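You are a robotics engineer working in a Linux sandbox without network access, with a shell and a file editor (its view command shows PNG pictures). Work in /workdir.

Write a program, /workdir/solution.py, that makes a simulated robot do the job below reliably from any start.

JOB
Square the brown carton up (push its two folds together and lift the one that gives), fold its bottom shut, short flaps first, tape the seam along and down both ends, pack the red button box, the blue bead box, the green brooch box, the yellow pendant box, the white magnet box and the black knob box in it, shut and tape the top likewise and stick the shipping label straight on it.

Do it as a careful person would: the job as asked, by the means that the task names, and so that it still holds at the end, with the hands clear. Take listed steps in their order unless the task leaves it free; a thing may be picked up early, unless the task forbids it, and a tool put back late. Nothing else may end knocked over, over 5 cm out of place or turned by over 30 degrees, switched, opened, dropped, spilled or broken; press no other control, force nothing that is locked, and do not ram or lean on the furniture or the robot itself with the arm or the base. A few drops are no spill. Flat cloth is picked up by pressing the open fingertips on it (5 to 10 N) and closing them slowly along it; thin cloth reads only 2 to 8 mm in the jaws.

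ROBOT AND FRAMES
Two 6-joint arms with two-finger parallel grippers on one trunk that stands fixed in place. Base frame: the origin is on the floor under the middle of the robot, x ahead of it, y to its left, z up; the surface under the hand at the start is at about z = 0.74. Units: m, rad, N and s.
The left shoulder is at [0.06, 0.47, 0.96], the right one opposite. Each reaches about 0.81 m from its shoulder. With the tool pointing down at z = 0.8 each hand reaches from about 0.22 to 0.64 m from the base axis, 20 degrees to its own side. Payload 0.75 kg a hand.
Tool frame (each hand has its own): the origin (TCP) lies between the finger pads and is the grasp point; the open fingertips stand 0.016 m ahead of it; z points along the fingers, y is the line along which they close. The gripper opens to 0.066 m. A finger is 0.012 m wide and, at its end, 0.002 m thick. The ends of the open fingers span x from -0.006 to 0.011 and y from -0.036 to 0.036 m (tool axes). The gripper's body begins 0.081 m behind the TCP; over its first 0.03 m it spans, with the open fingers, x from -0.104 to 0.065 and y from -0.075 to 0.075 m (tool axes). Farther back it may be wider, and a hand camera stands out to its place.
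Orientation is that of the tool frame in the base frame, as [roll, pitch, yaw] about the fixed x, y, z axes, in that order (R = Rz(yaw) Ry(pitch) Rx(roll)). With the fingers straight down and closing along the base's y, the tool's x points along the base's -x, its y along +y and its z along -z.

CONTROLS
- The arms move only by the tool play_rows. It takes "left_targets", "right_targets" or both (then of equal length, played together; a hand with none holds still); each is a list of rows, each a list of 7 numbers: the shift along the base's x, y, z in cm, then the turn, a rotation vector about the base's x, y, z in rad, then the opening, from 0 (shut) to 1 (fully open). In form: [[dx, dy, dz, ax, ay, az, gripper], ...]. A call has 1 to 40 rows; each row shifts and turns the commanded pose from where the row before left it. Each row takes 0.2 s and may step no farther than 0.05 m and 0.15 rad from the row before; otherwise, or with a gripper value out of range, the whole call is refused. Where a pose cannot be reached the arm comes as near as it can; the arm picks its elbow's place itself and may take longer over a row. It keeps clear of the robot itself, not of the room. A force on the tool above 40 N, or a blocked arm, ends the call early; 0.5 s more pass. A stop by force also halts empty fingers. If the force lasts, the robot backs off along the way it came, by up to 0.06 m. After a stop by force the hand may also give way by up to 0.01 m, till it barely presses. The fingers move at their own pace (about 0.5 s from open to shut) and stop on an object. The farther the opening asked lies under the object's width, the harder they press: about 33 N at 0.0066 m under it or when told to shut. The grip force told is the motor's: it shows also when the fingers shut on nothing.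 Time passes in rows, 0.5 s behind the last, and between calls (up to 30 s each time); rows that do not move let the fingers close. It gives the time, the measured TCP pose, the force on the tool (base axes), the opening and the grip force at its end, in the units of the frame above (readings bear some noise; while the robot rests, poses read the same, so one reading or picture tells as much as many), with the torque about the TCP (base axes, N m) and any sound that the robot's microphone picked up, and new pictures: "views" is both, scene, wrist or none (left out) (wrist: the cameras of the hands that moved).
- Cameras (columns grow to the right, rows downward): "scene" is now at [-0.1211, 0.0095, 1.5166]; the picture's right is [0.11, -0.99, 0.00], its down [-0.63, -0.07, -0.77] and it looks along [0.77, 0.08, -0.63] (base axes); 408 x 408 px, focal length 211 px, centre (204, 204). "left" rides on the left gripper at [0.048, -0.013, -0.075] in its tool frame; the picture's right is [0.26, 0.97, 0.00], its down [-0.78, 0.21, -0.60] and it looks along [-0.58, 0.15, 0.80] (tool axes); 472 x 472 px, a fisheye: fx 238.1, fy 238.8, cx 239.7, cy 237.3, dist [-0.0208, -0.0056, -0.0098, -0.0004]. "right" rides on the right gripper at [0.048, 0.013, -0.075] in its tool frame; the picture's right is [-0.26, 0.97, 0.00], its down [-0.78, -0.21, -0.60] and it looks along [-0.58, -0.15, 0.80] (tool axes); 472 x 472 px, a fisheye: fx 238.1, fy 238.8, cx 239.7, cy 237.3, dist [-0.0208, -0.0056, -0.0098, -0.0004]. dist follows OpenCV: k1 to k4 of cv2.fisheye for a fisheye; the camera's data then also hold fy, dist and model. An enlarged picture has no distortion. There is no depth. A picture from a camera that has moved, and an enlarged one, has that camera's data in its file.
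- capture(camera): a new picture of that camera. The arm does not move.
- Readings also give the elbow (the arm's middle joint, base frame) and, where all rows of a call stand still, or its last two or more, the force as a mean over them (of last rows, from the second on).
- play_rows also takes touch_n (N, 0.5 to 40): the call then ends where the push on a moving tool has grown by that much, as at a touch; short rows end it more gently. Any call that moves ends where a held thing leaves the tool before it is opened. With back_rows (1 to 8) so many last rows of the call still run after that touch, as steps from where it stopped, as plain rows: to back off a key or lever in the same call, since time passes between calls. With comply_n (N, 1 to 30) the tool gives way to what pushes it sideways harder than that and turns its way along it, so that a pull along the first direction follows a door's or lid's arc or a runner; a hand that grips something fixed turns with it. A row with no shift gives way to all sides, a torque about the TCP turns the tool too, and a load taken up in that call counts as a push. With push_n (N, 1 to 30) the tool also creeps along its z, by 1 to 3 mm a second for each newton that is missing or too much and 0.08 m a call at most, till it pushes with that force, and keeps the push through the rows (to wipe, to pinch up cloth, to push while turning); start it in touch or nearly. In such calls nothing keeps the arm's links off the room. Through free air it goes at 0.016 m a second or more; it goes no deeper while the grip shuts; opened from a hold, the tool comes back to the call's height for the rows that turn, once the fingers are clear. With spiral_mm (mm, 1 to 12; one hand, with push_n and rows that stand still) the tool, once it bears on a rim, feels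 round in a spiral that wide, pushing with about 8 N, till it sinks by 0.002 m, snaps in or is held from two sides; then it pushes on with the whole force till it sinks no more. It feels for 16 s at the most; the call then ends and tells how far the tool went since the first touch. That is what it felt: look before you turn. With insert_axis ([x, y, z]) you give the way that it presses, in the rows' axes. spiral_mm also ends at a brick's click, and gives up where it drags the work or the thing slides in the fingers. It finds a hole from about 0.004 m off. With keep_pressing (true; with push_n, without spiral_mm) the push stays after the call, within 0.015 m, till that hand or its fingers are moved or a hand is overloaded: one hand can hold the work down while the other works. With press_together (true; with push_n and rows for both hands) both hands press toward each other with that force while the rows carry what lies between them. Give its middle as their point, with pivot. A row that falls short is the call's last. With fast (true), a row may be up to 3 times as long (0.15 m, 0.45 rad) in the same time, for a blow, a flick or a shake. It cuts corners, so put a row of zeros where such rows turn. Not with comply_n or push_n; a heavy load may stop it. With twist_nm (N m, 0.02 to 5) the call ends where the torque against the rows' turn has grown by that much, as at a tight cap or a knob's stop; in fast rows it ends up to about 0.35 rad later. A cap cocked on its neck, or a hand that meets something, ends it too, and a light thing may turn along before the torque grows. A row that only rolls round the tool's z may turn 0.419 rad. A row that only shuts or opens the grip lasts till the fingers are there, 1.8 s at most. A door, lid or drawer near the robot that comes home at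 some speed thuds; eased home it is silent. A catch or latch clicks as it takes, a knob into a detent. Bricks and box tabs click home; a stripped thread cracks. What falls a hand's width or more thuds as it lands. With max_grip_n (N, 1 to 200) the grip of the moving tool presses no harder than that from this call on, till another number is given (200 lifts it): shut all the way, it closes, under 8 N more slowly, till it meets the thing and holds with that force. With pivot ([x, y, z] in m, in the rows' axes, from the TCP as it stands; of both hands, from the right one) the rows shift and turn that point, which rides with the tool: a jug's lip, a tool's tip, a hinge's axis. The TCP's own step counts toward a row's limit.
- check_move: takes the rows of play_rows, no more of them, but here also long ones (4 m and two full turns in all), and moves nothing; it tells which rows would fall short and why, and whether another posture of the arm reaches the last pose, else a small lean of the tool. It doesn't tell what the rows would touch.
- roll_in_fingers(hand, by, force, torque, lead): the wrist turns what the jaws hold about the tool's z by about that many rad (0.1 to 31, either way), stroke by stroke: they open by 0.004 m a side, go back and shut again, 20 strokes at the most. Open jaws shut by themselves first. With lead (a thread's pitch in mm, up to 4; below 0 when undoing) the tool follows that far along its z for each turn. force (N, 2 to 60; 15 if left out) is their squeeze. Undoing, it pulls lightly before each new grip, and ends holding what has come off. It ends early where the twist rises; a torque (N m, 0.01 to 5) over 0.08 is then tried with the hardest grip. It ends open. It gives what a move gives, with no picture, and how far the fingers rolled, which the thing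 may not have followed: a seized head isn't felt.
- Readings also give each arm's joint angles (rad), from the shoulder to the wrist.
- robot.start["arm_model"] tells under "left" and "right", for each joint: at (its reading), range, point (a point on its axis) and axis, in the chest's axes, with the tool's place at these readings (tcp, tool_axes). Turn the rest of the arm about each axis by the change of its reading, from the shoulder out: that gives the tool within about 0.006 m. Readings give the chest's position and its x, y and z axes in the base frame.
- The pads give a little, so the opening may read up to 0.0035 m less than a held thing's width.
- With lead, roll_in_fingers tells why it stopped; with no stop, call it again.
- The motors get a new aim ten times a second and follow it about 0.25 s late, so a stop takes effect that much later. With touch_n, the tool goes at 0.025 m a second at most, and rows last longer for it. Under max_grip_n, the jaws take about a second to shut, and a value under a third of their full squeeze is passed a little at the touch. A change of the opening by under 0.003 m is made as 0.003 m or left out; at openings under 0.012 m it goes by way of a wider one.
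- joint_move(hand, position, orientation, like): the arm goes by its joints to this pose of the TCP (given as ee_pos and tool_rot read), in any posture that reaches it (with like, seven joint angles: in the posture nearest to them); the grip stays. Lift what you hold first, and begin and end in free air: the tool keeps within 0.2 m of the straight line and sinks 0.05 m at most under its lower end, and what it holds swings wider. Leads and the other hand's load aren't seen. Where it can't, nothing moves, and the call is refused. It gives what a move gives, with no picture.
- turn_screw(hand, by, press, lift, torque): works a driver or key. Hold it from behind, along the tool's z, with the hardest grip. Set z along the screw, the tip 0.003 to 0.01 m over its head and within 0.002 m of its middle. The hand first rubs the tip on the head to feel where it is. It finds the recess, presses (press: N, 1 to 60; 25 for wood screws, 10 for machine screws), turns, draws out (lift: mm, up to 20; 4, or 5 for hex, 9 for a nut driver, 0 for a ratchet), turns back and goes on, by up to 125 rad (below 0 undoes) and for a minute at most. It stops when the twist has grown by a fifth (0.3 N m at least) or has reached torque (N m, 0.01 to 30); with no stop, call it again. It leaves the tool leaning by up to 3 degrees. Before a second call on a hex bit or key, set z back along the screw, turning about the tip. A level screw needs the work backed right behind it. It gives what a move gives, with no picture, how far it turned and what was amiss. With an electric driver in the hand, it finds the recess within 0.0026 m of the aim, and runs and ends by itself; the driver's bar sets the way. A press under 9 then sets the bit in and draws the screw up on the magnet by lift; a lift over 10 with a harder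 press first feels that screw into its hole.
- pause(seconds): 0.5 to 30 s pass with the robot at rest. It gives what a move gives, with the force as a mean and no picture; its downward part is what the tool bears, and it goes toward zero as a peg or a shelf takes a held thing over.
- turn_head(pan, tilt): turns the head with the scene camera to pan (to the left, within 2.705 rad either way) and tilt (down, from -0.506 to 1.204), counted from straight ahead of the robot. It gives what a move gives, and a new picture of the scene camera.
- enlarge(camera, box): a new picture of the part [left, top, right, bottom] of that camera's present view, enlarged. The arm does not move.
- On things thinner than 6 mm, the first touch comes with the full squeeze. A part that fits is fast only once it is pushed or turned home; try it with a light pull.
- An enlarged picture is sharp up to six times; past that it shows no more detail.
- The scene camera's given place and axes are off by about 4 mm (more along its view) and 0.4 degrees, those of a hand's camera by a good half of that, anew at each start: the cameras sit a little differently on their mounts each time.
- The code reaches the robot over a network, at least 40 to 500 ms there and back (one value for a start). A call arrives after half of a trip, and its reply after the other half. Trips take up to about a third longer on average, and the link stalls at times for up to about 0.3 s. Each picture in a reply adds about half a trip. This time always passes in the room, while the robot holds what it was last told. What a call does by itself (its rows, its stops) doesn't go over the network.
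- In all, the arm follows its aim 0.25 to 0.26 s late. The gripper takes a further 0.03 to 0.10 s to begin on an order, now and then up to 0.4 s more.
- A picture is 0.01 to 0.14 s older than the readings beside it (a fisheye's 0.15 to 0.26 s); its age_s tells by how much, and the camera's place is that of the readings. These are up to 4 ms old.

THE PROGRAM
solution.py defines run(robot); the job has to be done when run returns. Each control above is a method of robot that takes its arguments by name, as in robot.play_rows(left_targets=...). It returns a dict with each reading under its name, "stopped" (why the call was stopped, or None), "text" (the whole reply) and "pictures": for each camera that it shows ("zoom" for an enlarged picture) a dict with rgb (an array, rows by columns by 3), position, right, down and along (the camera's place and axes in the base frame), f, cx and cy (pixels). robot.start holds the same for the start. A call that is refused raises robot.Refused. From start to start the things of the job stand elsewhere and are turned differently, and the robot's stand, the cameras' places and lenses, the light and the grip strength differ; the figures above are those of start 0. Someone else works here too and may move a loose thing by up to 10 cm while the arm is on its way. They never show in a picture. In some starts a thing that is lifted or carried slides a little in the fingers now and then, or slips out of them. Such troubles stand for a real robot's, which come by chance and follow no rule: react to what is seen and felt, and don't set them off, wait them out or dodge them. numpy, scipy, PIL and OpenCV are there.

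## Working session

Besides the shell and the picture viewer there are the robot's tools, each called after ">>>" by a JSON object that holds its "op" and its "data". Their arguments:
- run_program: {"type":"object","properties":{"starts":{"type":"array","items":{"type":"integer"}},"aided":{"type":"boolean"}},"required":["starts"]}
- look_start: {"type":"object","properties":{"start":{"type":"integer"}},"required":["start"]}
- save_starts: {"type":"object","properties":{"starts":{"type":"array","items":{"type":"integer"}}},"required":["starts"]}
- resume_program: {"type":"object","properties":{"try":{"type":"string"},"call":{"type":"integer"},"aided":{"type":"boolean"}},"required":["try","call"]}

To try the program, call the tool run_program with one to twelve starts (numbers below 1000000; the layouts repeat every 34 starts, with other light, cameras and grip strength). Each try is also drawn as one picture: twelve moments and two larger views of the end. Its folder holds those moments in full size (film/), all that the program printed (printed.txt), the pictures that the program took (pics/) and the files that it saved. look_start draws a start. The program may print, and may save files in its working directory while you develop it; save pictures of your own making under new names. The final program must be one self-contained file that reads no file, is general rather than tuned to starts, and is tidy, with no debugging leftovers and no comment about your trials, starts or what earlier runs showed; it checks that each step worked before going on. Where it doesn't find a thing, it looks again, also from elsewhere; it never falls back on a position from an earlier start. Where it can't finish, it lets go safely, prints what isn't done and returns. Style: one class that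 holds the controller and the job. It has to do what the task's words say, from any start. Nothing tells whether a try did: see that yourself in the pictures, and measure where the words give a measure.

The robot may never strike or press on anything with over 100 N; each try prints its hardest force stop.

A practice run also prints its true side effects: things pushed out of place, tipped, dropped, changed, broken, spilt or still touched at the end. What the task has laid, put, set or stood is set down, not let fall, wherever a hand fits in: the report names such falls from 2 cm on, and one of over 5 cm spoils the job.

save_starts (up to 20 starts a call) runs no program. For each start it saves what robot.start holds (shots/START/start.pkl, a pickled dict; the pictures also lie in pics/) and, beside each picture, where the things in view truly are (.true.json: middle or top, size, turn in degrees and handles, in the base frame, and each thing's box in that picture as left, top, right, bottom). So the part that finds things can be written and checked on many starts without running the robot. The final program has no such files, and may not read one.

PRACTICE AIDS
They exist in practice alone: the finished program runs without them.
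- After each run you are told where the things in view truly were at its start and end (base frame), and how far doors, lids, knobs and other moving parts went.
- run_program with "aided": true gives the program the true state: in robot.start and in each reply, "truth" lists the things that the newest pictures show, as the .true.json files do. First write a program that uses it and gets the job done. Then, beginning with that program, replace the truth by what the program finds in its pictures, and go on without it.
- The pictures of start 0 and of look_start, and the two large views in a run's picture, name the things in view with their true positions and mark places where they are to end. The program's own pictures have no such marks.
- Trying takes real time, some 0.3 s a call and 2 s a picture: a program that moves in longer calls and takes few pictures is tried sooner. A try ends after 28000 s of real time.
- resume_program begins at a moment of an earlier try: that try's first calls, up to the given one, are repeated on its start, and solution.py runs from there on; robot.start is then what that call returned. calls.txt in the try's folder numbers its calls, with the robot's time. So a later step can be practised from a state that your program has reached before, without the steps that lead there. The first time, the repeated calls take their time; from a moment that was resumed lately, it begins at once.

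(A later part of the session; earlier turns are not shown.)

>>> {"op": "run_program", "data": {"starts": [2,3,7,47,48,50], "aided": true}}

```text
start 2: the program ran to its end; ended at 695 s after 357 calls; force stops 0; side effects: bead box was dropped, not set down; picture: runs/086_start2/film.png
truly, at the start (base frame, m): brown carton middle [0.409, 0.036, 0.742], turned -67.0 degrees; red button box middle [0.307, 0.333, 0.769], turned -86.0 degrees; brown carton inside top [0.37, 0.019, 0.818], turned -67.0 degrees; blue bead box middle [0.308, 0.239, 0.769], turned -93.0 degrees; green brooch box middle [0.397, 0.334, 0.769], turned -88.0 degrees; yellow pendant box middle [0.398, 0.24, 0.769], turned -86.0 degrees; white magnet box middle [0.487, 0.336, 0.769], turned -93.0 degrees; black knob box middle [0.488, 0.242, 0.769], turned -88.0 degrees; shipping label middle [0.413, -0.471, 0.827], turned -87.0 degrees; brown carton left bottom flap middle [0.321, 0.031, 0.748], turned to 0.0 degrees (shut 90.0, open 0.0); brown carton front bottom flap middle [0.33, 0.002, 0.742], turned to 0.0 degrees (shut 90.0, open 0.0); brown carton left wall middle [0.397, 0.064, 0.748], turned to 2.0 degrees (shut 90.0, open 0.0); brown carton back bottom flap middle [0.389, -0.136, 0.751], turned to 0.0 degrees (shut 90.0, open 0.0); brown carton back wall middle [0.468, -0.101, 0.751], turned to 178.0 degrees (shut 90.0, open 0.0); brown carton left top flap middle [0.472, 0.097, 0.748], turned to 0.0 degrees (shut 90.0, open 0.0); brown carton front top flap middle [0.488, 0.07, 0.742], turned to 0.0 degrees (shut 90.0, open 0.0)
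truly, at the end (base frame, m): brown carton middle [0.447, 0.056, 0.79], turned -92.0 degrees; red button box middle [0.413, 0.131, 0.773], turned -65.0 degrees; brown carton inside top [0.371, 0.059, 0.748], turned -92.0 degrees; blue bead box middle [0.333, 0.048, 0.763], turned -62.0 degrees; green brooch box middle [0.398, 0.335, 0.769], turned -88.0 degrees; yellow pendant box middle [0.407, 0.228, 0.769], turned -76.0 degrees; white magnet box middle [0.487, 0.336, 0.769], turned -93.0 degrees; black knob box middle [0.488, 0.242, 0.769], turned -88.0 degrees; shipping label middle [0.413, -0.471, 0.827], turned -87.0 degrees; brown carton left top flap middle [0.374, 0.165, 0.872], turned to 0.0 degrees (shut 90.0, open 0.0); brown carton right top flap middle [0.366, -0.049, 0.872], turned to -0.0 degrees (shut 90.0, open 0.0); red tape gun middle [0.411, -0.329, 0.781], turned 3.0 degrees; brown carton left wall middle [0.374, 0.165, 0.79], turned to 89.0 degrees (shut 90.0, open 0.0); order board middle [0.398, 0.287, 0.746], turned -89.0 degrees; brown carton back top flap middle [0.272, 0.06, 0.87], turned to -33.7 degrees (shut 90.0, open 0.0); brown carton front top flap middle [0.467, 0.055, 0.871], turned to -30.9 degrees (shut 90.0, open 0.0)
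truly, parts that move: brown carton left bottom flap turns from 90 (shut) to 0 (open) degrees: 0 at the start, 0 to 108.6 on the way, 89.9 at the end; brown carton front bottom flap turns from 90 (shut) to 0 (open) degrees: 0 at the start, -1.4 to 90.3 on the way, 90.2 at the end; brown carton left wall turns from 90 (shut) to 0 (open) degrees: 2 at the start, 2 to 135 on the way, 89 at the end; brown carton back bottom flap turns from 90 (shut) to 0 (open) degrees: 0 at the start, -1.6 to 90.3 on the way, 90.2 at the end; brown carton back wall turns from 90 (shut) to 0 (open) degrees: 178 at the start, 45 to 178 on the way, 91 at the end; brown carton left top flap turns from 90 (shut) to 0 (open) degrees: 0 at the start, 0 to 0 on the way, 0 at the end; brown carton front top flap turns from 90 (shut) to 0 (open) degrees: 0 at the start, -66 to 1.5 on the way, -30.9 at the end; brown carton back top flap turns from 90 (shut) to 0 (open) degrees: 0 at the start, -70.9 to 1.3 on the way, -33.7 at the end
t451 RETRY the held thing left the tool ['<lambda>:1822', 'pack_box:1685']
t502 AGAIN red button box 1
t514 RETRY the red button box is not in the hand ['<lambda>:1822', 'pack_box:1684']
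t542 AGAIN red button box 1
t555 AGAIN red button box 1
t596 RETRY the held thing left the tool ['<lambda>:1822', 'pack_box:1685']
t642 AGAIN blue bead box 1
t643 AGAIN blue bead box 2
t648 AGAIN blue bead box 3
t648 RETRY the blue bead box cannot be found ['<lambda>:1822', 'pack_box:1684']
t672 AGAIN blue bead box 1
t676 AGAIN blue bead box 2
t681 AGAIN blue bead box 3
t681 RETRY the blue bead box cannot be found ['<lambda>:1822', 'pack_box:1684']
t695 FAILED 13 RuntimeError('the blue bead box cannot be found') ['<lambda>:1822', 'pack_box:1684', 'pick_box:1635', 'approach:1030'] upr [370  58] phi88 th91 f[-34   0 -31   0] tilt[1 1 1] age14

start 3: the program ran to its end; ended at 1154 s after 574 calls; force stops 5, the hardest at 48 N; side effects: tape gun is still touched; picture: runs/086_start3/film.png
truly, at the start (base frame, m): brown carton middle [0.422, 0.026, 0.742], turned -87.0 degrees; red button box middle [0.349, 0.339, 0.769], turned -90.0 degrees; brown carton inside top [0.38, 0.024, 0.818], turned -87.0 degrees; blue bead box middle [0.345, 0.245, 0.769], turned -97.0 degrees; green brooch box middle [0.439, 0.334, 0.769], turned -92.0 degrees; yellow pendant box middle [0.434, 0.24, 0.769], turned -90.0 degrees; white magnet box middle [0.529, 0.329, 0.769], turned -97.0 degrees; black knob box middle [0.524, 0.235, 0.769], turned -92.0 degrees; shipping label middle [0.435, -0.449, 0.827], turned -91.0 degrees; brown carton front bottom flap middle [0.336, 0.022, 0.742], turned to 0.0 degrees (shut 90.0, open 0.0); brown carton left bottom flap middle [0.338, 0.052, 0.748], turned to 0.0 degrees (shut 90.0, open 0.0); brown carton left wall middle [0.42, 0.056, 0.748], turned to 2.0 degrees (shut 90.0, open 0.0); brown carton back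 bottom flap middle [0.343, -0.128, 0.751], turned to 0.0 degrees (shut 90.0, open 0.0); brown carton back wall middle [0.429, -0.124, 0.751], turned to 178.0 degrees (shut 90.0, open 0.0); brown carton left top flap middle [0.503, 0.06, 0.748], turned to 0.0 degrees (shut 90.0, open 0.0); brown carton front top flap middle [0.508, 0.03, 0.742], turned to 0.0 degrees (shut 90.0, open 0.0)
truly, at the end (base frame, m): brown carton middle [0.429, 0.069, 0.79], turned -32.0 degrees; red button box middle [0.343, 0.059, 0.773], turned -124.0 degrees; brown carton inside top [0.388, 0.004, 0.748], turned -32.0 degrees; blue bead box middle [0.462, -0.003, 0.764], turned 56.0 degrees; green brooch box middle [0.406, 0.034, 0.76], turned -118.0 degrees; yellow pendant box middle [0.317, 0.006, 0.764], turned -124.0 degrees; white magnet box middle [0.423, -0.07, 0.773], turned 59.0 degrees; black knob box middle [0.372, -0.025, 0.76], turned -120.0 degrees; shipping label middle [0.435, -0.449, 0.827], turned -91.0 degrees; red tape gun middle [0.548, -0.159, 0.934], turned -177.0 degrees; brown carton right top flap middle [0.446, -0.032, 0.834], turned to 90.0 degrees (shut 90.0, open 0.0); brown carton right wall middle [0.478, -0.053, 0.79], turned to 90.8 degrees (shut 90.0, open 0.0); brown carton back top flap middle [0.366, -0.028, 0.838], turned to 90.2 degrees (shut 90.0, open 0.0); brown carton front top flap middle [0.408, 0.036, 0.838], turned to 90.3 degrees (shut 90.0, open 0.0); order board middle [0.456, 0.322, 0.746], turned -103.0 degrees; brown carton right bottom flap middle [0.446, -0.032, 0.745], turned to 89.7 degrees (shut 90.0, open 0.0)
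truly, parts that move: brown carton front bottom flap turns from 90 (shut) to 0 (open) degrees: 0 at the start, -0.7 to 90.3 on the way, 90 at the end; brown carton left bottom flap turns from 90 (shut) to 0 (open) degrees: 0 at the start, 0 to 109.9 on the way, 89.7 at the end; brown carton left wall turns from 90 (shut) to 0 (open) degrees: 2 at the start, 2 to 135 on the way, 90.8 at the end; brown carton back bottom flap turns from 90 (shut) to 0 (open) degrees: 0 at the start, -1.6 to 90.3 on the way, 90 at the end; brown carton back wall turns from 90 (shut) to 0 (open) degrees: 178 at the start, 45 to 178 on the way, 89.2 at the end; brown carton left top flap turns from 90 (shut) to 0 (open) degrees: 0 at the start, 0 to 110.2 on the way, 90 at the end; brown carton front top flap turns from 90 (shut) to 0 (open) degrees: 0 at the start, -69.8 to 90.3 on the way, 90.3 at the end; brown carton back top flap turns from 90 (shut) to 0 (open) degrees: 0 at the start, -73.5 to 90.3 on the way, 90.2 at the end
t487 RETRY the held thing left the tool ['<lambda>:1822', 'pack_box:1688']
t598 RETRY the green brooch box is not in the hand ['<lambda>:1822', 'pack_box:1684']
t715 RETRY the held thing left the tool ['<lambda>:1822', 'pack_box:1685']
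t812 RETRY the held thing left the tool ['<lambda>:1822', 'pack_box:1688']
The black knob box slipped into the carton, where the hand cannot get at it.
t873 STOP shift_carton:1345/push_both stopped in row 4 (right hand): the force on the tool passed its limit at 40 N (the readings are from after the stop); the commanded pose is now the me
t873 RETRY stopped in row 4 (right hand): the force on the tool passed its limit at 40 N (the reading ['fold_flaps:1271', 'straighten_flaps:1704']
t1096 RETRY the held thing left the tool ['lay_tape:1554', 'move:827']
t1129 STOP lay_tape:1533/roll stopped in row 3 (right hand): the force on the tool passed its limit at 40 N (the readings are from after the stop); the commanded pose is now the me
t1129 RETRY stopped in row 3 (right hand): the force on the tool passed its limit at 40 N (the reading ['lay_tape:1533', 'roll:1520']
t1140 STOP step_aside:927/wait_at stopped in row 3 (right hand): the force on the tool passed its limit at 46 N (the readings are from after the stop); the commanded pose is now the me
t1144 STOP lay_tape:1524/approach_carton stopped in row 4 (right hand): the force on the tool passed its limit at 40 N (the readings are from after the stop); the commanded pose is now the me
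t1144 RETRY stopped in row 4 (right hand): the force on the tool passed its limit at 40 N (the reading ['lay_tape:1524', 'approach_carton:1070']
t1154 STOP step_aside:927/wait_at stopped in row 3 (right hand): the force on the tool passed its limit at 48 N (the readings are from after the stop); the commanded pose is now the me
t1154 FAILED 21 RuntimeError('stopped in row 4 (right hand): the force on the tool passed its limit at 40 N (the readings are from after the stop); the commanded pose is now the measured one') ['lay_tape:1524', 'approach_carton:1070', 'travel:910', 'play:2036'] upr [387   4] phi148 th89 f[90 87 90 90] tilt[1 1 1] age10

start 7: the program ran to its end; ended at 962 s after 471 calls; force stops 2, the hardest at 45 N; side effects: knob box was dropped, not set down; brooch box was dropped, not set down; picture: runs/086_start7/film.png
truly, at the start (base frame, m): brown carton middle [0.381, 0.035, 0.742], turned -79.0 degrees; red button box middle [0.33, 0.325, 0.769], turned -87.0 degrees; brown carton inside top [0.34, 0.027, 0.818], turned -79.0 degrees; blue bead box middle [0.33, 0.231, 0.769], turned -94.0 degrees; green brooch box middle [0.42, 0.325, 0.769], turned -89.0 degrees; yellow pendant box middle [0.42, 0.231, 0.769], turned -87.0 degrees; white magnet box middle [0.51, 0.325, 0.769], turned -94.0 degrees; black knob box middle [0.51, 0.231, 0.769], turned -89.0 degrees; shipping label middle [0.449, -0.467, 0.827], turned -92.0 degrees; brown carton left wall middle [0.376, 0.065, 0.748], turned to 2.0 degrees (shut 90.0, open 0.0); brown carton left bottom flap middle [0.295, 0.049, 0.748], turned to 0.0 degrees (shut 90.0, open 0.0); brown carton front bottom flap middle [0.297, 0.019, 0.742], turned to 0.0 degrees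 (shut 90.0, open 0.0); brown carton back wall middle [0.41, -0.112, 0.751], turned to 178.0 degrees (shut 90.0, open 0.0); brown carton left top flap middle [0.457, 0.081, 0.748], turned to 0.0 degrees (shut 90.0, open 0.0); brown carton back bottom flap middle [0.325, -0.128, 0.751], turned to 0.0 degrees (shut 90.0, open 0.0); brown carton front top flap middle [0.466, 0.052, 0.742], turned to 0.0 degrees (shut 90.0, open 0.0)
truly, at the end (base frame, m): brown carton middle [0.446, 0.048, 0.79], turned -92.0 degrees; red button box middle [0.404, 0.116, 0.764], turned 0.0 degrees; brown carton inside top [0.369, 0.051, 0.748], turned -92.0 degrees; blue bead box middle [0.397, -0.015, 0.764], turned -5.0 degrees; green brooch box middle [0.397, 0.048, 0.761], turned 1.0 degrees; yellow pendant box middle [0.339, 0.115, 0.764], turned 178.0 degrees; white magnet box middle [0.33, -0.011, 0.764], turned 177.0 degrees; black knob box middle [0.486, 0.18, 0.769], turned -67.0 degrees; shipping label middle [0.449, -0.467, 0.827], turned -92.0 degrees; brown carton left top flap middle [0.373, 0.157, 0.872], turned to 0.2 degrees (shut 90.0, open 0.0); brown carton right top flap middle [0.365, -0.057, 0.872], turned to 0.0 degrees (shut 90.0, open 0.0); brown carton left wall middle [0.373, 0.157, 0.79], turned to 88.8 degrees (shut 90.0, open 0.0); red tape gun middle [0.463, -0.321, 0.781], turned -3.0 degrees; order board middle [0.42, 0.278, 0.746], turned -90.0 degrees; brown carton front top flap middle [0.466, 0.048, 0.87], turned to -32.5 degrees (shut 90.0, open 0.0); brown carton right wall middle [0.365, -0.057, 0.79], turned to 88.8 degrees (shut 90.0, open 0.0)
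truly, parts that move: brown carton left wall turns from 90 (shut) to 0 (open) degrees: 2 at the start, 2 to 135 on the way, 88.8 at the end; brown carton left bottom flap turns from 90 (shut) to 0 (open) degrees: 0 at the start, 0 to 109.7 on the way, 89.8 at the end; brown carton front bottom flap turns from 90 (shut) to 0 (open) degrees: 0 at the start, 0 to 90.3 on the way, 90.1 at the end; brown carton back wall turns from 90 (shut) to 0 (open) degrees: 178 at the start, 45 to 178 on the way, 91.2 at the end; brown carton left top flap turns from 90 (shut) to 0 (open) degrees: 0 at the start, 0 to 0.2 on the way, 0.2 at the end; brown carton back bottom flap turns from 90 (shut) to 0 (open) degrees: 0 at the start, -1.7 to 90.3 on the way, 90.2 at the end; brown carton front top flap turns from 90 (shut) to 0 (open) degrees: 0 at the start, -69.3 to 1.6 on the way, -32.5 at the end; brown carton back top flap turns from 90 (shut) to 0 (open) degrees: 0 at the start, -69.5 to 1.3 on the way, -33.3 at the end
t687 RETRY the held thing left the tool ['<lambda>:1822', 'pack_box:1685']
The green brooch box slipped into the carton, where the hand cannot get at it.
t775 RETRY the held thing left the tool ['<lambda>:1822', 'pack_box:1684']
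t863 RETRY the held thing left the tool ['<lambda>:1822', 'pack_box:1685']
t920 STOP pick_box:1637/move stopped in row 6 (left hand): the force on the tool passed its limit at 45 N (the readings are from after the stop); the commanded pose is now the mea
t920 RETRY stopped in row 6 (left hand): the force on the tool passed its limit at 45 N (the readings ['<lambda>:1822', 'pack_box:1684']
t949 STOP pick_box:1637/move stopped in row 6 (left hand): the force on the tool passed its limit at 45 N (the readings are from after the stop); the commanded pose is now the mea
t949 RETRY stopped in row 6 (left hand): the force on the tool passed its limit at 45 N (the readings ['<lambda>:1822', 'pack_box:1684']
t962 FAILED 17 RuntimeError('stopped in row 6 (left hand): the force on the tool passed its limit at 45 N (the readings are from after the stop); the commanded pose is now the measured one') ['<lambda>:1822', 'pack_box:1684', 'pick_box:1637', 'move:827'] upr [369  50] phi88 th91 f[-10   0 -32   0] tilt[0 0 1] age13

start 47: the program ran to its end; ended at 933 s after 438 calls; force stops 0; side effects: magnet box was dropped, not set down; picture: runs/086_start47/film.png
truly, at the start (base frame, m): brown carton middle [0.387, 0.061, 0.742], turned -72.0 degrees; red button box middle [0.388, 0.477, 0.769], turned -176.0 degrees; brown carton inside top [0.347, 0.048, 0.818], turned -72.0 degrees; blue bead box middle [0.294, 0.475, 0.769], turned 177.0 degrees; green brooch box middle [0.389, 0.387, 0.769], turned -178.0 degrees; yellow pendant box middle [0.295, 0.385, 0.769], turned -176.0 degrees; white magnet box middle [0.391, 0.297, 0.769], turned 177.0 degrees; black knob box middle [0.297, 0.295, 0.769], turned -178.0 degrees; shipping label middle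 [0.396, -0.475, 0.827], turned -94.0 degrees; brown carton front bottom flap middle [0.305, 0.035, 0.742], turned to 0.0 degrees (shut 90.0, open 0.0); brown carton left bottom flap middle [0.299, 0.065, 0.748], turned to 0.0 degrees (shut 90.0, open 0.0); brown carton left wall middle [0.378, 0.09, 0.748], turned to 2.0 degrees (shut 90.0, open 0.0); brown carton back bottom flap middle [0.35, -0.108, 0.751], turned to 0.0 degrees (shut 90.0, open 0.0); brown carton back wall middle [0.432, -0.082, 0.751], turned to 178.0 degrees (shut 90.0, open 0.0); brown carton front top flap middle [0.469, 0.087, 0.742], turned to 0.0 degrees (shut 90.0, open 0.0); brown carton left top flap middle [0.457, 0.115, 0.748], turned to 0.0 degrees (shut 90.0, open 0.0)
truly, at the end (base frame, m): brown carton middle [0.45, 0.047, 0.79], turned -93.0 degrees; red button box middle [0.412, 0.115, 0.764], turned -2.0 degrees; brown carton inside top [0.373, 0.051, 0.748], turned -93.0 degrees; blue bead box middle [0.412, -0.018, 0.764], turned 93.0 degrees; green brooch box middle [0.411, 0.048, 0.761], turned -90.0 degrees; yellow pendant box middle [0.342, 0.108, 0.764], turned 93.0 degrees; white magnet box middle [0.325, 0.001, 0.778], turned 89.0 degrees; black knob box middle [0.297, 0.295, 0.769], turned -178.0 degrees; shipping label middle [0.396, -0.475, 0.827], turned -94.0 degrees; brown carton left top flap middle [0.378, 0.157, 0.872], turned to -0.6 degrees (shut 90.0, open 0.0); brown carton right top flap middle [0.368, -0.057, 0.872], turned to -0.0 degrees (shut 90.0, open 0.0); red tape gun middle [0.422, -0.328, 0.781], turned -4.0 degrees; brown carton left wall middle [0.378, 0.156, 0.79], turned to 88.8 degrees (shut 90.0, open 0.0); order board middle [0.342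, 0.386, 0.746], turned -179.0 degrees; brown carton front top flap middle [0.47, 0.046, 0.87], turned to -32.0 degrees (shut 90.0, open 0.0); brown carton right wall middle [0.368, -0.057, 0.79], turned to 88.8 degrees (shut 90.0, open 0.0)
truly, parts that move: brown carton front bottom flap turns from 90 (shut) to 0 (open) degrees: 0 at the start, -0.2 to 90.3 on the way, 90.1 at the end; brown carton left bottom flap turns from 90 (shut) to 0 (open) degrees: 0 at the start, 0 to 107.4 on the way, 89.8 at the end; brown carton left wall turns from 90 (shut) to 0 (open) degrees: 2 at the start, 2 to 135 on the way, 88.8 at the end; brown carton back bottom flap turns from 90 (shut) to 0 (open) degrees: 0 at the start, -1.7 to 90.3 on the way, 90 at the end; brown carton back wall turns from 90 (shut) to 0 (open) degrees: 178 at the start, 45 to 178 on the way, 91.2 at the end; brown carton front top flap turns from 90 (shut) to 0 (open) degrees: 0 at the start, -67.1 to 1.8 on the way, -32 at the end; brown carton left top flap turns from 90 (shut) to 0 (open) degrees: 0 at the start, -0.6 to 0 on the way, -0.6 at the end; brown carton back top flap turns from 90 (shut) to 0 (open) degrees: 0 at the start, -64.4 to 1.3 on the way, -31.4 at the end
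t375 RETRY the tape does not cover the seam and both ends ['lay_tape:1561']
t573 RETRY the held thing left the tool ['<lambda>:1822', 'pack_box:1685']
t661 RETRY the held thing left the tool ['<lambda>:1822', 'pack_box:1685']
t808 RETRY the held thing left the tool ['<lambda>:1822', 'pack_box:1685']
t868 AGAIN white magnet box 1
t870 AGAIN white magnet box 2
t876 AGAIN white magnet box 3
t876 RETRY the white magnet box cannot be found ['<lambda>:1822', 'pack_box:1684']
t907 AGAIN white magnet box 1
t912 AGAIN white magnet box 2
t917 AGAIN white magnet box 3
t917 RETRY the white magnet box cannot be found ['<lambda>:1822', 'pack_box:1684']
t933 FAILED 16 RuntimeError('the white magnet box cannot be found') ['<lambda>:1822', 'pack_box:1684', 'pick_box:1635', 'approach:1030'] upr [373  49] phi87 th91 f[-31  -1 -32  -1] tilt[0 1 1] age16

start 48: the program ran to its end; ended at 596 s after 303 calls; force stops 2, the hardest at 41 N; side effects: none; picture: runs/086_start48/film.png
truly, at the start (base frame, m): brown carton middle [0.464, 0.017, 0.742], turned -90.0 degrees; red button box middle [0.491, 0.257, 0.769], turned 97.0 degrees; brown carton inside top [0.422, 0.017, 0.818], turned -90.0 degrees; blue bead box middle [0.484, 0.351, 0.769], turned 90.0 degrees; green brooch box middle [0.401, 0.251, 0.769], turned 95.0 degrees; yellow pendant box middle [0.395, 0.345, 0.769], turned 97.0 degrees; white magnet box middle [0.311, 0.245, 0.769], turned 90.0 degrees; black knob box middle [0.305, 0.339, 0.769], turned 95.0 degrees; shipping label middle [0.466, -0.467, 0.827], turned -90.0 degrees; brown carton front bottom flap middle [0.378, 0.017, 0.742], turned to 0.0 degrees (shut 90.0, open 0.0); brown carton back bottom flap middle [0.377,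 -0.132, 0.751], turned to 0.0 degrees (shut 90.0, open 0.0); brown carton left bottom flap middle [0.382, 0.048, 0.748], turned to 0.0 degrees (shut 90.0, open 0.0); brown carton back wall middle [0.463, -0.133, 0.751], turned to 178.0 degrees (shut 90.0, open 0.0); brown carton left wall middle [0.464, 0.047, 0.748], turned to 2.0 degrees (shut 90.0, open 0.0); order board middle [0.398, 0.298, 0.746], turned 94.0 degrees; brown carton front top flap middle [0.551, 0.016, 0.742], turned to 0.0 degrees (shut 90.0, open 0.0)
truly, at the end (base frame, m): brown carton middle [0.451, 0.051, 0.79], turned -90.0 degrees; red button box middle [0.408, 0.116, 0.764], turned 92.0 degrees; brown carton inside top [0.374, 0.05, 0.748], turned -90.0 degrees; blue bead box middle [0.406, 0.012, 0.764], turned 94.0 degrees; green brooch box middle [0.401, 0.251, 0.769], turned 95.0 degrees; yellow pendant box middle [0.395, 0.345, 0.769], turned 97.0 degrees; white magnet box middle [0.311, 0.245, 0.769], turned 90.0 degrees; black knob box middle [0.305, 0.339, 0.769], turned 95.0 degrees; shipping label middle [0.466, -0.467, 0.827], turned -90.0 degrees; brown carton left top flap middle [0.373, 0.156, 0.872], turned to -0.0 degrees (shut 90.0, open 0.0); brown carton right top flap middle [0.374, -0.058, 0.872], turned to -1.4 degrees (shut 90.0, open 0.0); brown carton left wall middle [0.373, 0.156, 0.79], turned to 89.3 degrees (shut 90.0, open 0.0); order board middle [0.398, 0.298, 0.746], turned 94.0 degrees; red tape gun middle [0.472, -0.321, 0.781], turned 0.0 degrees; brown carton front top flap middle [0.471, 0.051, 0.871], turned to -31.7 degrees (shut 90.0, open 0.0); brown carton back top flap middle [0.276, 0.048, 0.87], turned to -33.7 degrees (shut 90.0, open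 0.0)
truly, parts that move: brown carton front bottom flap turns from 90 (shut) to 0 (open) degrees: 0 at the start, -0.2 to 90.3 on the way, 90.2 at the end; brown carton back bottom flap turns from 90 (shut) to 0 (open) degrees: 0 at the start, -1.7 to 90.3 on the way, 90.2 at the end; brown carton left bottom flap turns from 90 (shut) to 0 (open) degrees: 0 at the start, 0 to 108 on the way, 89.8 at the end; brown carton back wall turns from 90 (shut) to 0 (open) degrees: 178 at the start, 45 to 178 on the way, 90.7 at the end; brown carton left wall turns from 90 (shut) to 0 (open) degrees: 2 at the start, 2 to 135 on the way, 89.3 at the end; brown carton front top flap turns from 90 (shut) to 0 (open) degrees: 0 at the start, -65.9 to 1.9 on the way, -31.7 at the end; brown carton back top flap turns from 90 (shut) to 0 (open) degrees: 0 at the start, -69.9 to 1.3 on the way, -33.7 at the end; brown carton right wall turns from 90 (shut) to 0 (open) degrees: 2 at the start, 2 to 92.4 on the way, 89.3 at the end
t497 RETRY the held thing left the tool ['<lambda>:1822', 'pack_box:1686']
t547 STOP pick_box:1637/move stopped in row 3 (left hand): the force on the tool passed its limit at 41 N (the readings are from after the stop); the commanded pose is now the mea
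t547 RETRY stopped in row 3 (left hand): the force on the tool passed its limit at 41 N (the readings ['<lambda>:1822', 'pack_box:1684']
t584 STOP pick_box:1637/move stopped in row 2 (left hand): the force on the tool passed its limit at 40 N (the readings are from after the stop); the commanded pose is now the mea
t584 RETRY stopped in row 2 (left hand): the force on the tool passed its limit at 40 N (the readings ['<lambda>:1822', 'pack_box:1684']
t596 FAILED 13 RuntimeError('stopped in row 2 (left hand): the force on the tool passed its limit at 40 N (the readings are from after the stop); the commanded pose is now the measured one') ['<lambda>:1822', 'pack_box:1684', 'pick_box:1637', 'move:827'] upr [374  49] phi90 th91 f[-32  -2 -32  -4] tilt[0 3 3] age12

start 50: the program ran to its end; ended at 438 s after 216 calls; force stops 0; side effects: none; picture: runs/086_start50/film.png
truly, at the start (base frame, m): brown carton middle [0.428, 0.102, 0.742], turned -81.0 degrees; red button box middle [0.384, 0.389, 0.769], turned -85.0 degrees; brown carton inside top [0.386, 0.096, 0.818], turned -81.0 degrees; blue bead box middle [0.387, 0.295, 0.769], turned -92.0 degrees; green brooch box middle [0.474, 0.392, 0.769], turned -87.0 degrees; yellow pendant box middle [0.477, 0.298, 0.769], turned -85.0 degrees; white magnet box middle [0.564, 0.396, 0.769], turned -92.0 degrees; black knob box middle [0.567, 0.302, 0.769], turned -87.0 degrees; shipping label middle [0.477, -0.406, 0.827], turned -88.0 degrees; brown carton back bottom flap middle [0.366, -0.059, 0.751], turned to 0.0 degrees (shut 90.0, open 0.0); brown carton front bottom flap middle [0.342, 0.089, 0.742], turned to 0.0 degrees (shut 90.0, open 0.0); brown carton left bottom flap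 middle [0.341, 0.119, 0.748], turned to 0.0 degrees (shut 90.0, open 0.0); brown carton back wall middle [0.451, -0.046, 0.751], turned to 178.0 degrees (shut 90.0, open 0.0); brown carton left wall middle [0.423, 0.132, 0.748], turned to 2.0 degrees (shut 90.0, open 0.0); brown carton back top flap middle [0.536, -0.032, 0.751], turned to 0.0 degrees (shut 90.0, open 0.0); brown carton front top flap middle [0.513, 0.116, 0.742], turned to 0.0 degrees (shut 90.0, open 0.0)
truly, at the end (base frame, m): brown carton middle [0.312, -0.012, 0.864], turned -79.0 degrees; red button box middle [0.384, 0.389, 0.769], turned -85.0 degrees; brown carton inside top [0.387, 0.003, 0.906], turned -79.0 degrees; blue bead box middle [0.387, 0.295, 0.769], turned -92.0 degrees; green brooch box middle [0.474, 0.392, 0.769], turned -87.0 degrees; yellow pendant box middle [0.477, 0.298, 0.769], turned -85.0 degrees; white magnet box middle [0.564, 0.396, 0.769], turned -92.0 degrees; black knob box middle [0.567, 0.302, 0.769], turned -87.0 degrees; shipping label middle [0.477, -0.406, 0.827], turned -88.0 degrees; brown carton right wall middle [0.408, -0.104, 0.864], turned to 88.7 degrees (shut 90.0, open 0.0); brown carton right bottom flap middle [0.402, -0.066, 0.91], turned to 87.6 degrees (shut 90.0, open 0.0); brown carton left wall middle [0.367, 0.106, 0.864], turned to 88.7 degrees (shut 90.0, open 0.0); brown carton left bottom flap middle [0.373, 0.068, 0.911], turned to 85.2 degrees (shut 90.0, open 0.0); brown carton front bottom flap middle [0.321, -0.01, 0.949], turned to 15.0 degrees (shut 90.0, open 0.0); red tape gun middle [0.476, -0.258, 0.781], turned 2.0 degrees; brown carton back bottom flap middle [0.437, 0.009, 0.939], turned to 44.3 degrees (shut 90.0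, open 0.0)
truly, parts that move: brown carton back bottom flap turns from 90 (shut) to 0 (open) degrees: 0 at the start, -1.6 to 88.1 on the way, 44.3 at the end; brown carton front bottom flap turns from 90 (shut) to 0 (open) degrees: 0 at the start, -0.2 to 48.1 on the way, 15 at the end; brown carton left bottom flap turns from 90 (shut) to 0 (open) degrees: 0 at the start, 0 to 107.5 on the way, 85.2 at the end; brown carton back wall turns from 90 (shut) to 0 (open) degrees: 178 at the start, 45 to 178 on the way, 91.3 at the end; brown carton left wall turns from 90 (shut) to 0 (open) degrees: 2 at the start, 2 to 135 on the way, 88.7 at the end; brown carton back top flap turns from 90 (shut) to 0 (open) degrees: 0 at the start, 0 to 2 on the way, 1.1 at the end; brown carton front top flap turns from 90 (shut) to 0 (open) degrees: 0 at the start, -0.1 to 0.1 on the way, -0.1 at the end; brown carton left top flap turns from 90 (shut) to 0 (open) degrees: 0 at the start, 0 to 0.1 on the way, 0.1 at the end
t332 RETRY the far flap does not stay over the short flaps ['fold_flaps:1315']
t371 RETRY the right hand missed the flap ['fold_flaps:1271', 'straighten_flaps:1708']
t424 RETRY the right hand missed the flap ['fold_flaps:1271', 'straighten_flaps:1708']
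t438 FAILED 4 RuntimeError('the right hand missed the flap') ['fold_flaps:1271', 'straighten_flaps:1708', 'pinch_card:1231'] inv [390 -12] phi90 th89 f[ 8 85 44 88] tilt[ 6  1 19] age14
```

```bash
cd /workdir && ls && wc -l src/* && cat mk.sh
```

```text
__pycache__
dev
lv.sh
mk.sh
pics
runs
shots
solution.py
src
start0
stats0.py
v.png
  300 src/a_base.py
  155 src/b_calib.py
  269 src/c_vision.py
  251 src/d_ctl.py
  126 src/e_look.py
  739 src/f_job.py
    4 src/z_tail.py
 1844 total
#!/bin/bash
# ./mk.sh "LAST=3; RESUME='066_start4'; FIRST=2"   -> dev build ; ./mk.sh final -> real program
cd /workdir
if [ "$1" = final ]; then cat src/*.py > solution.py; else cat src/*.py dev/wrap.py > solution.py; echo "$1" >> solution.py; shift; for f in "$@"; do cat $f >> solution.py; done; fi
python3 -m py_compile solution.py
```

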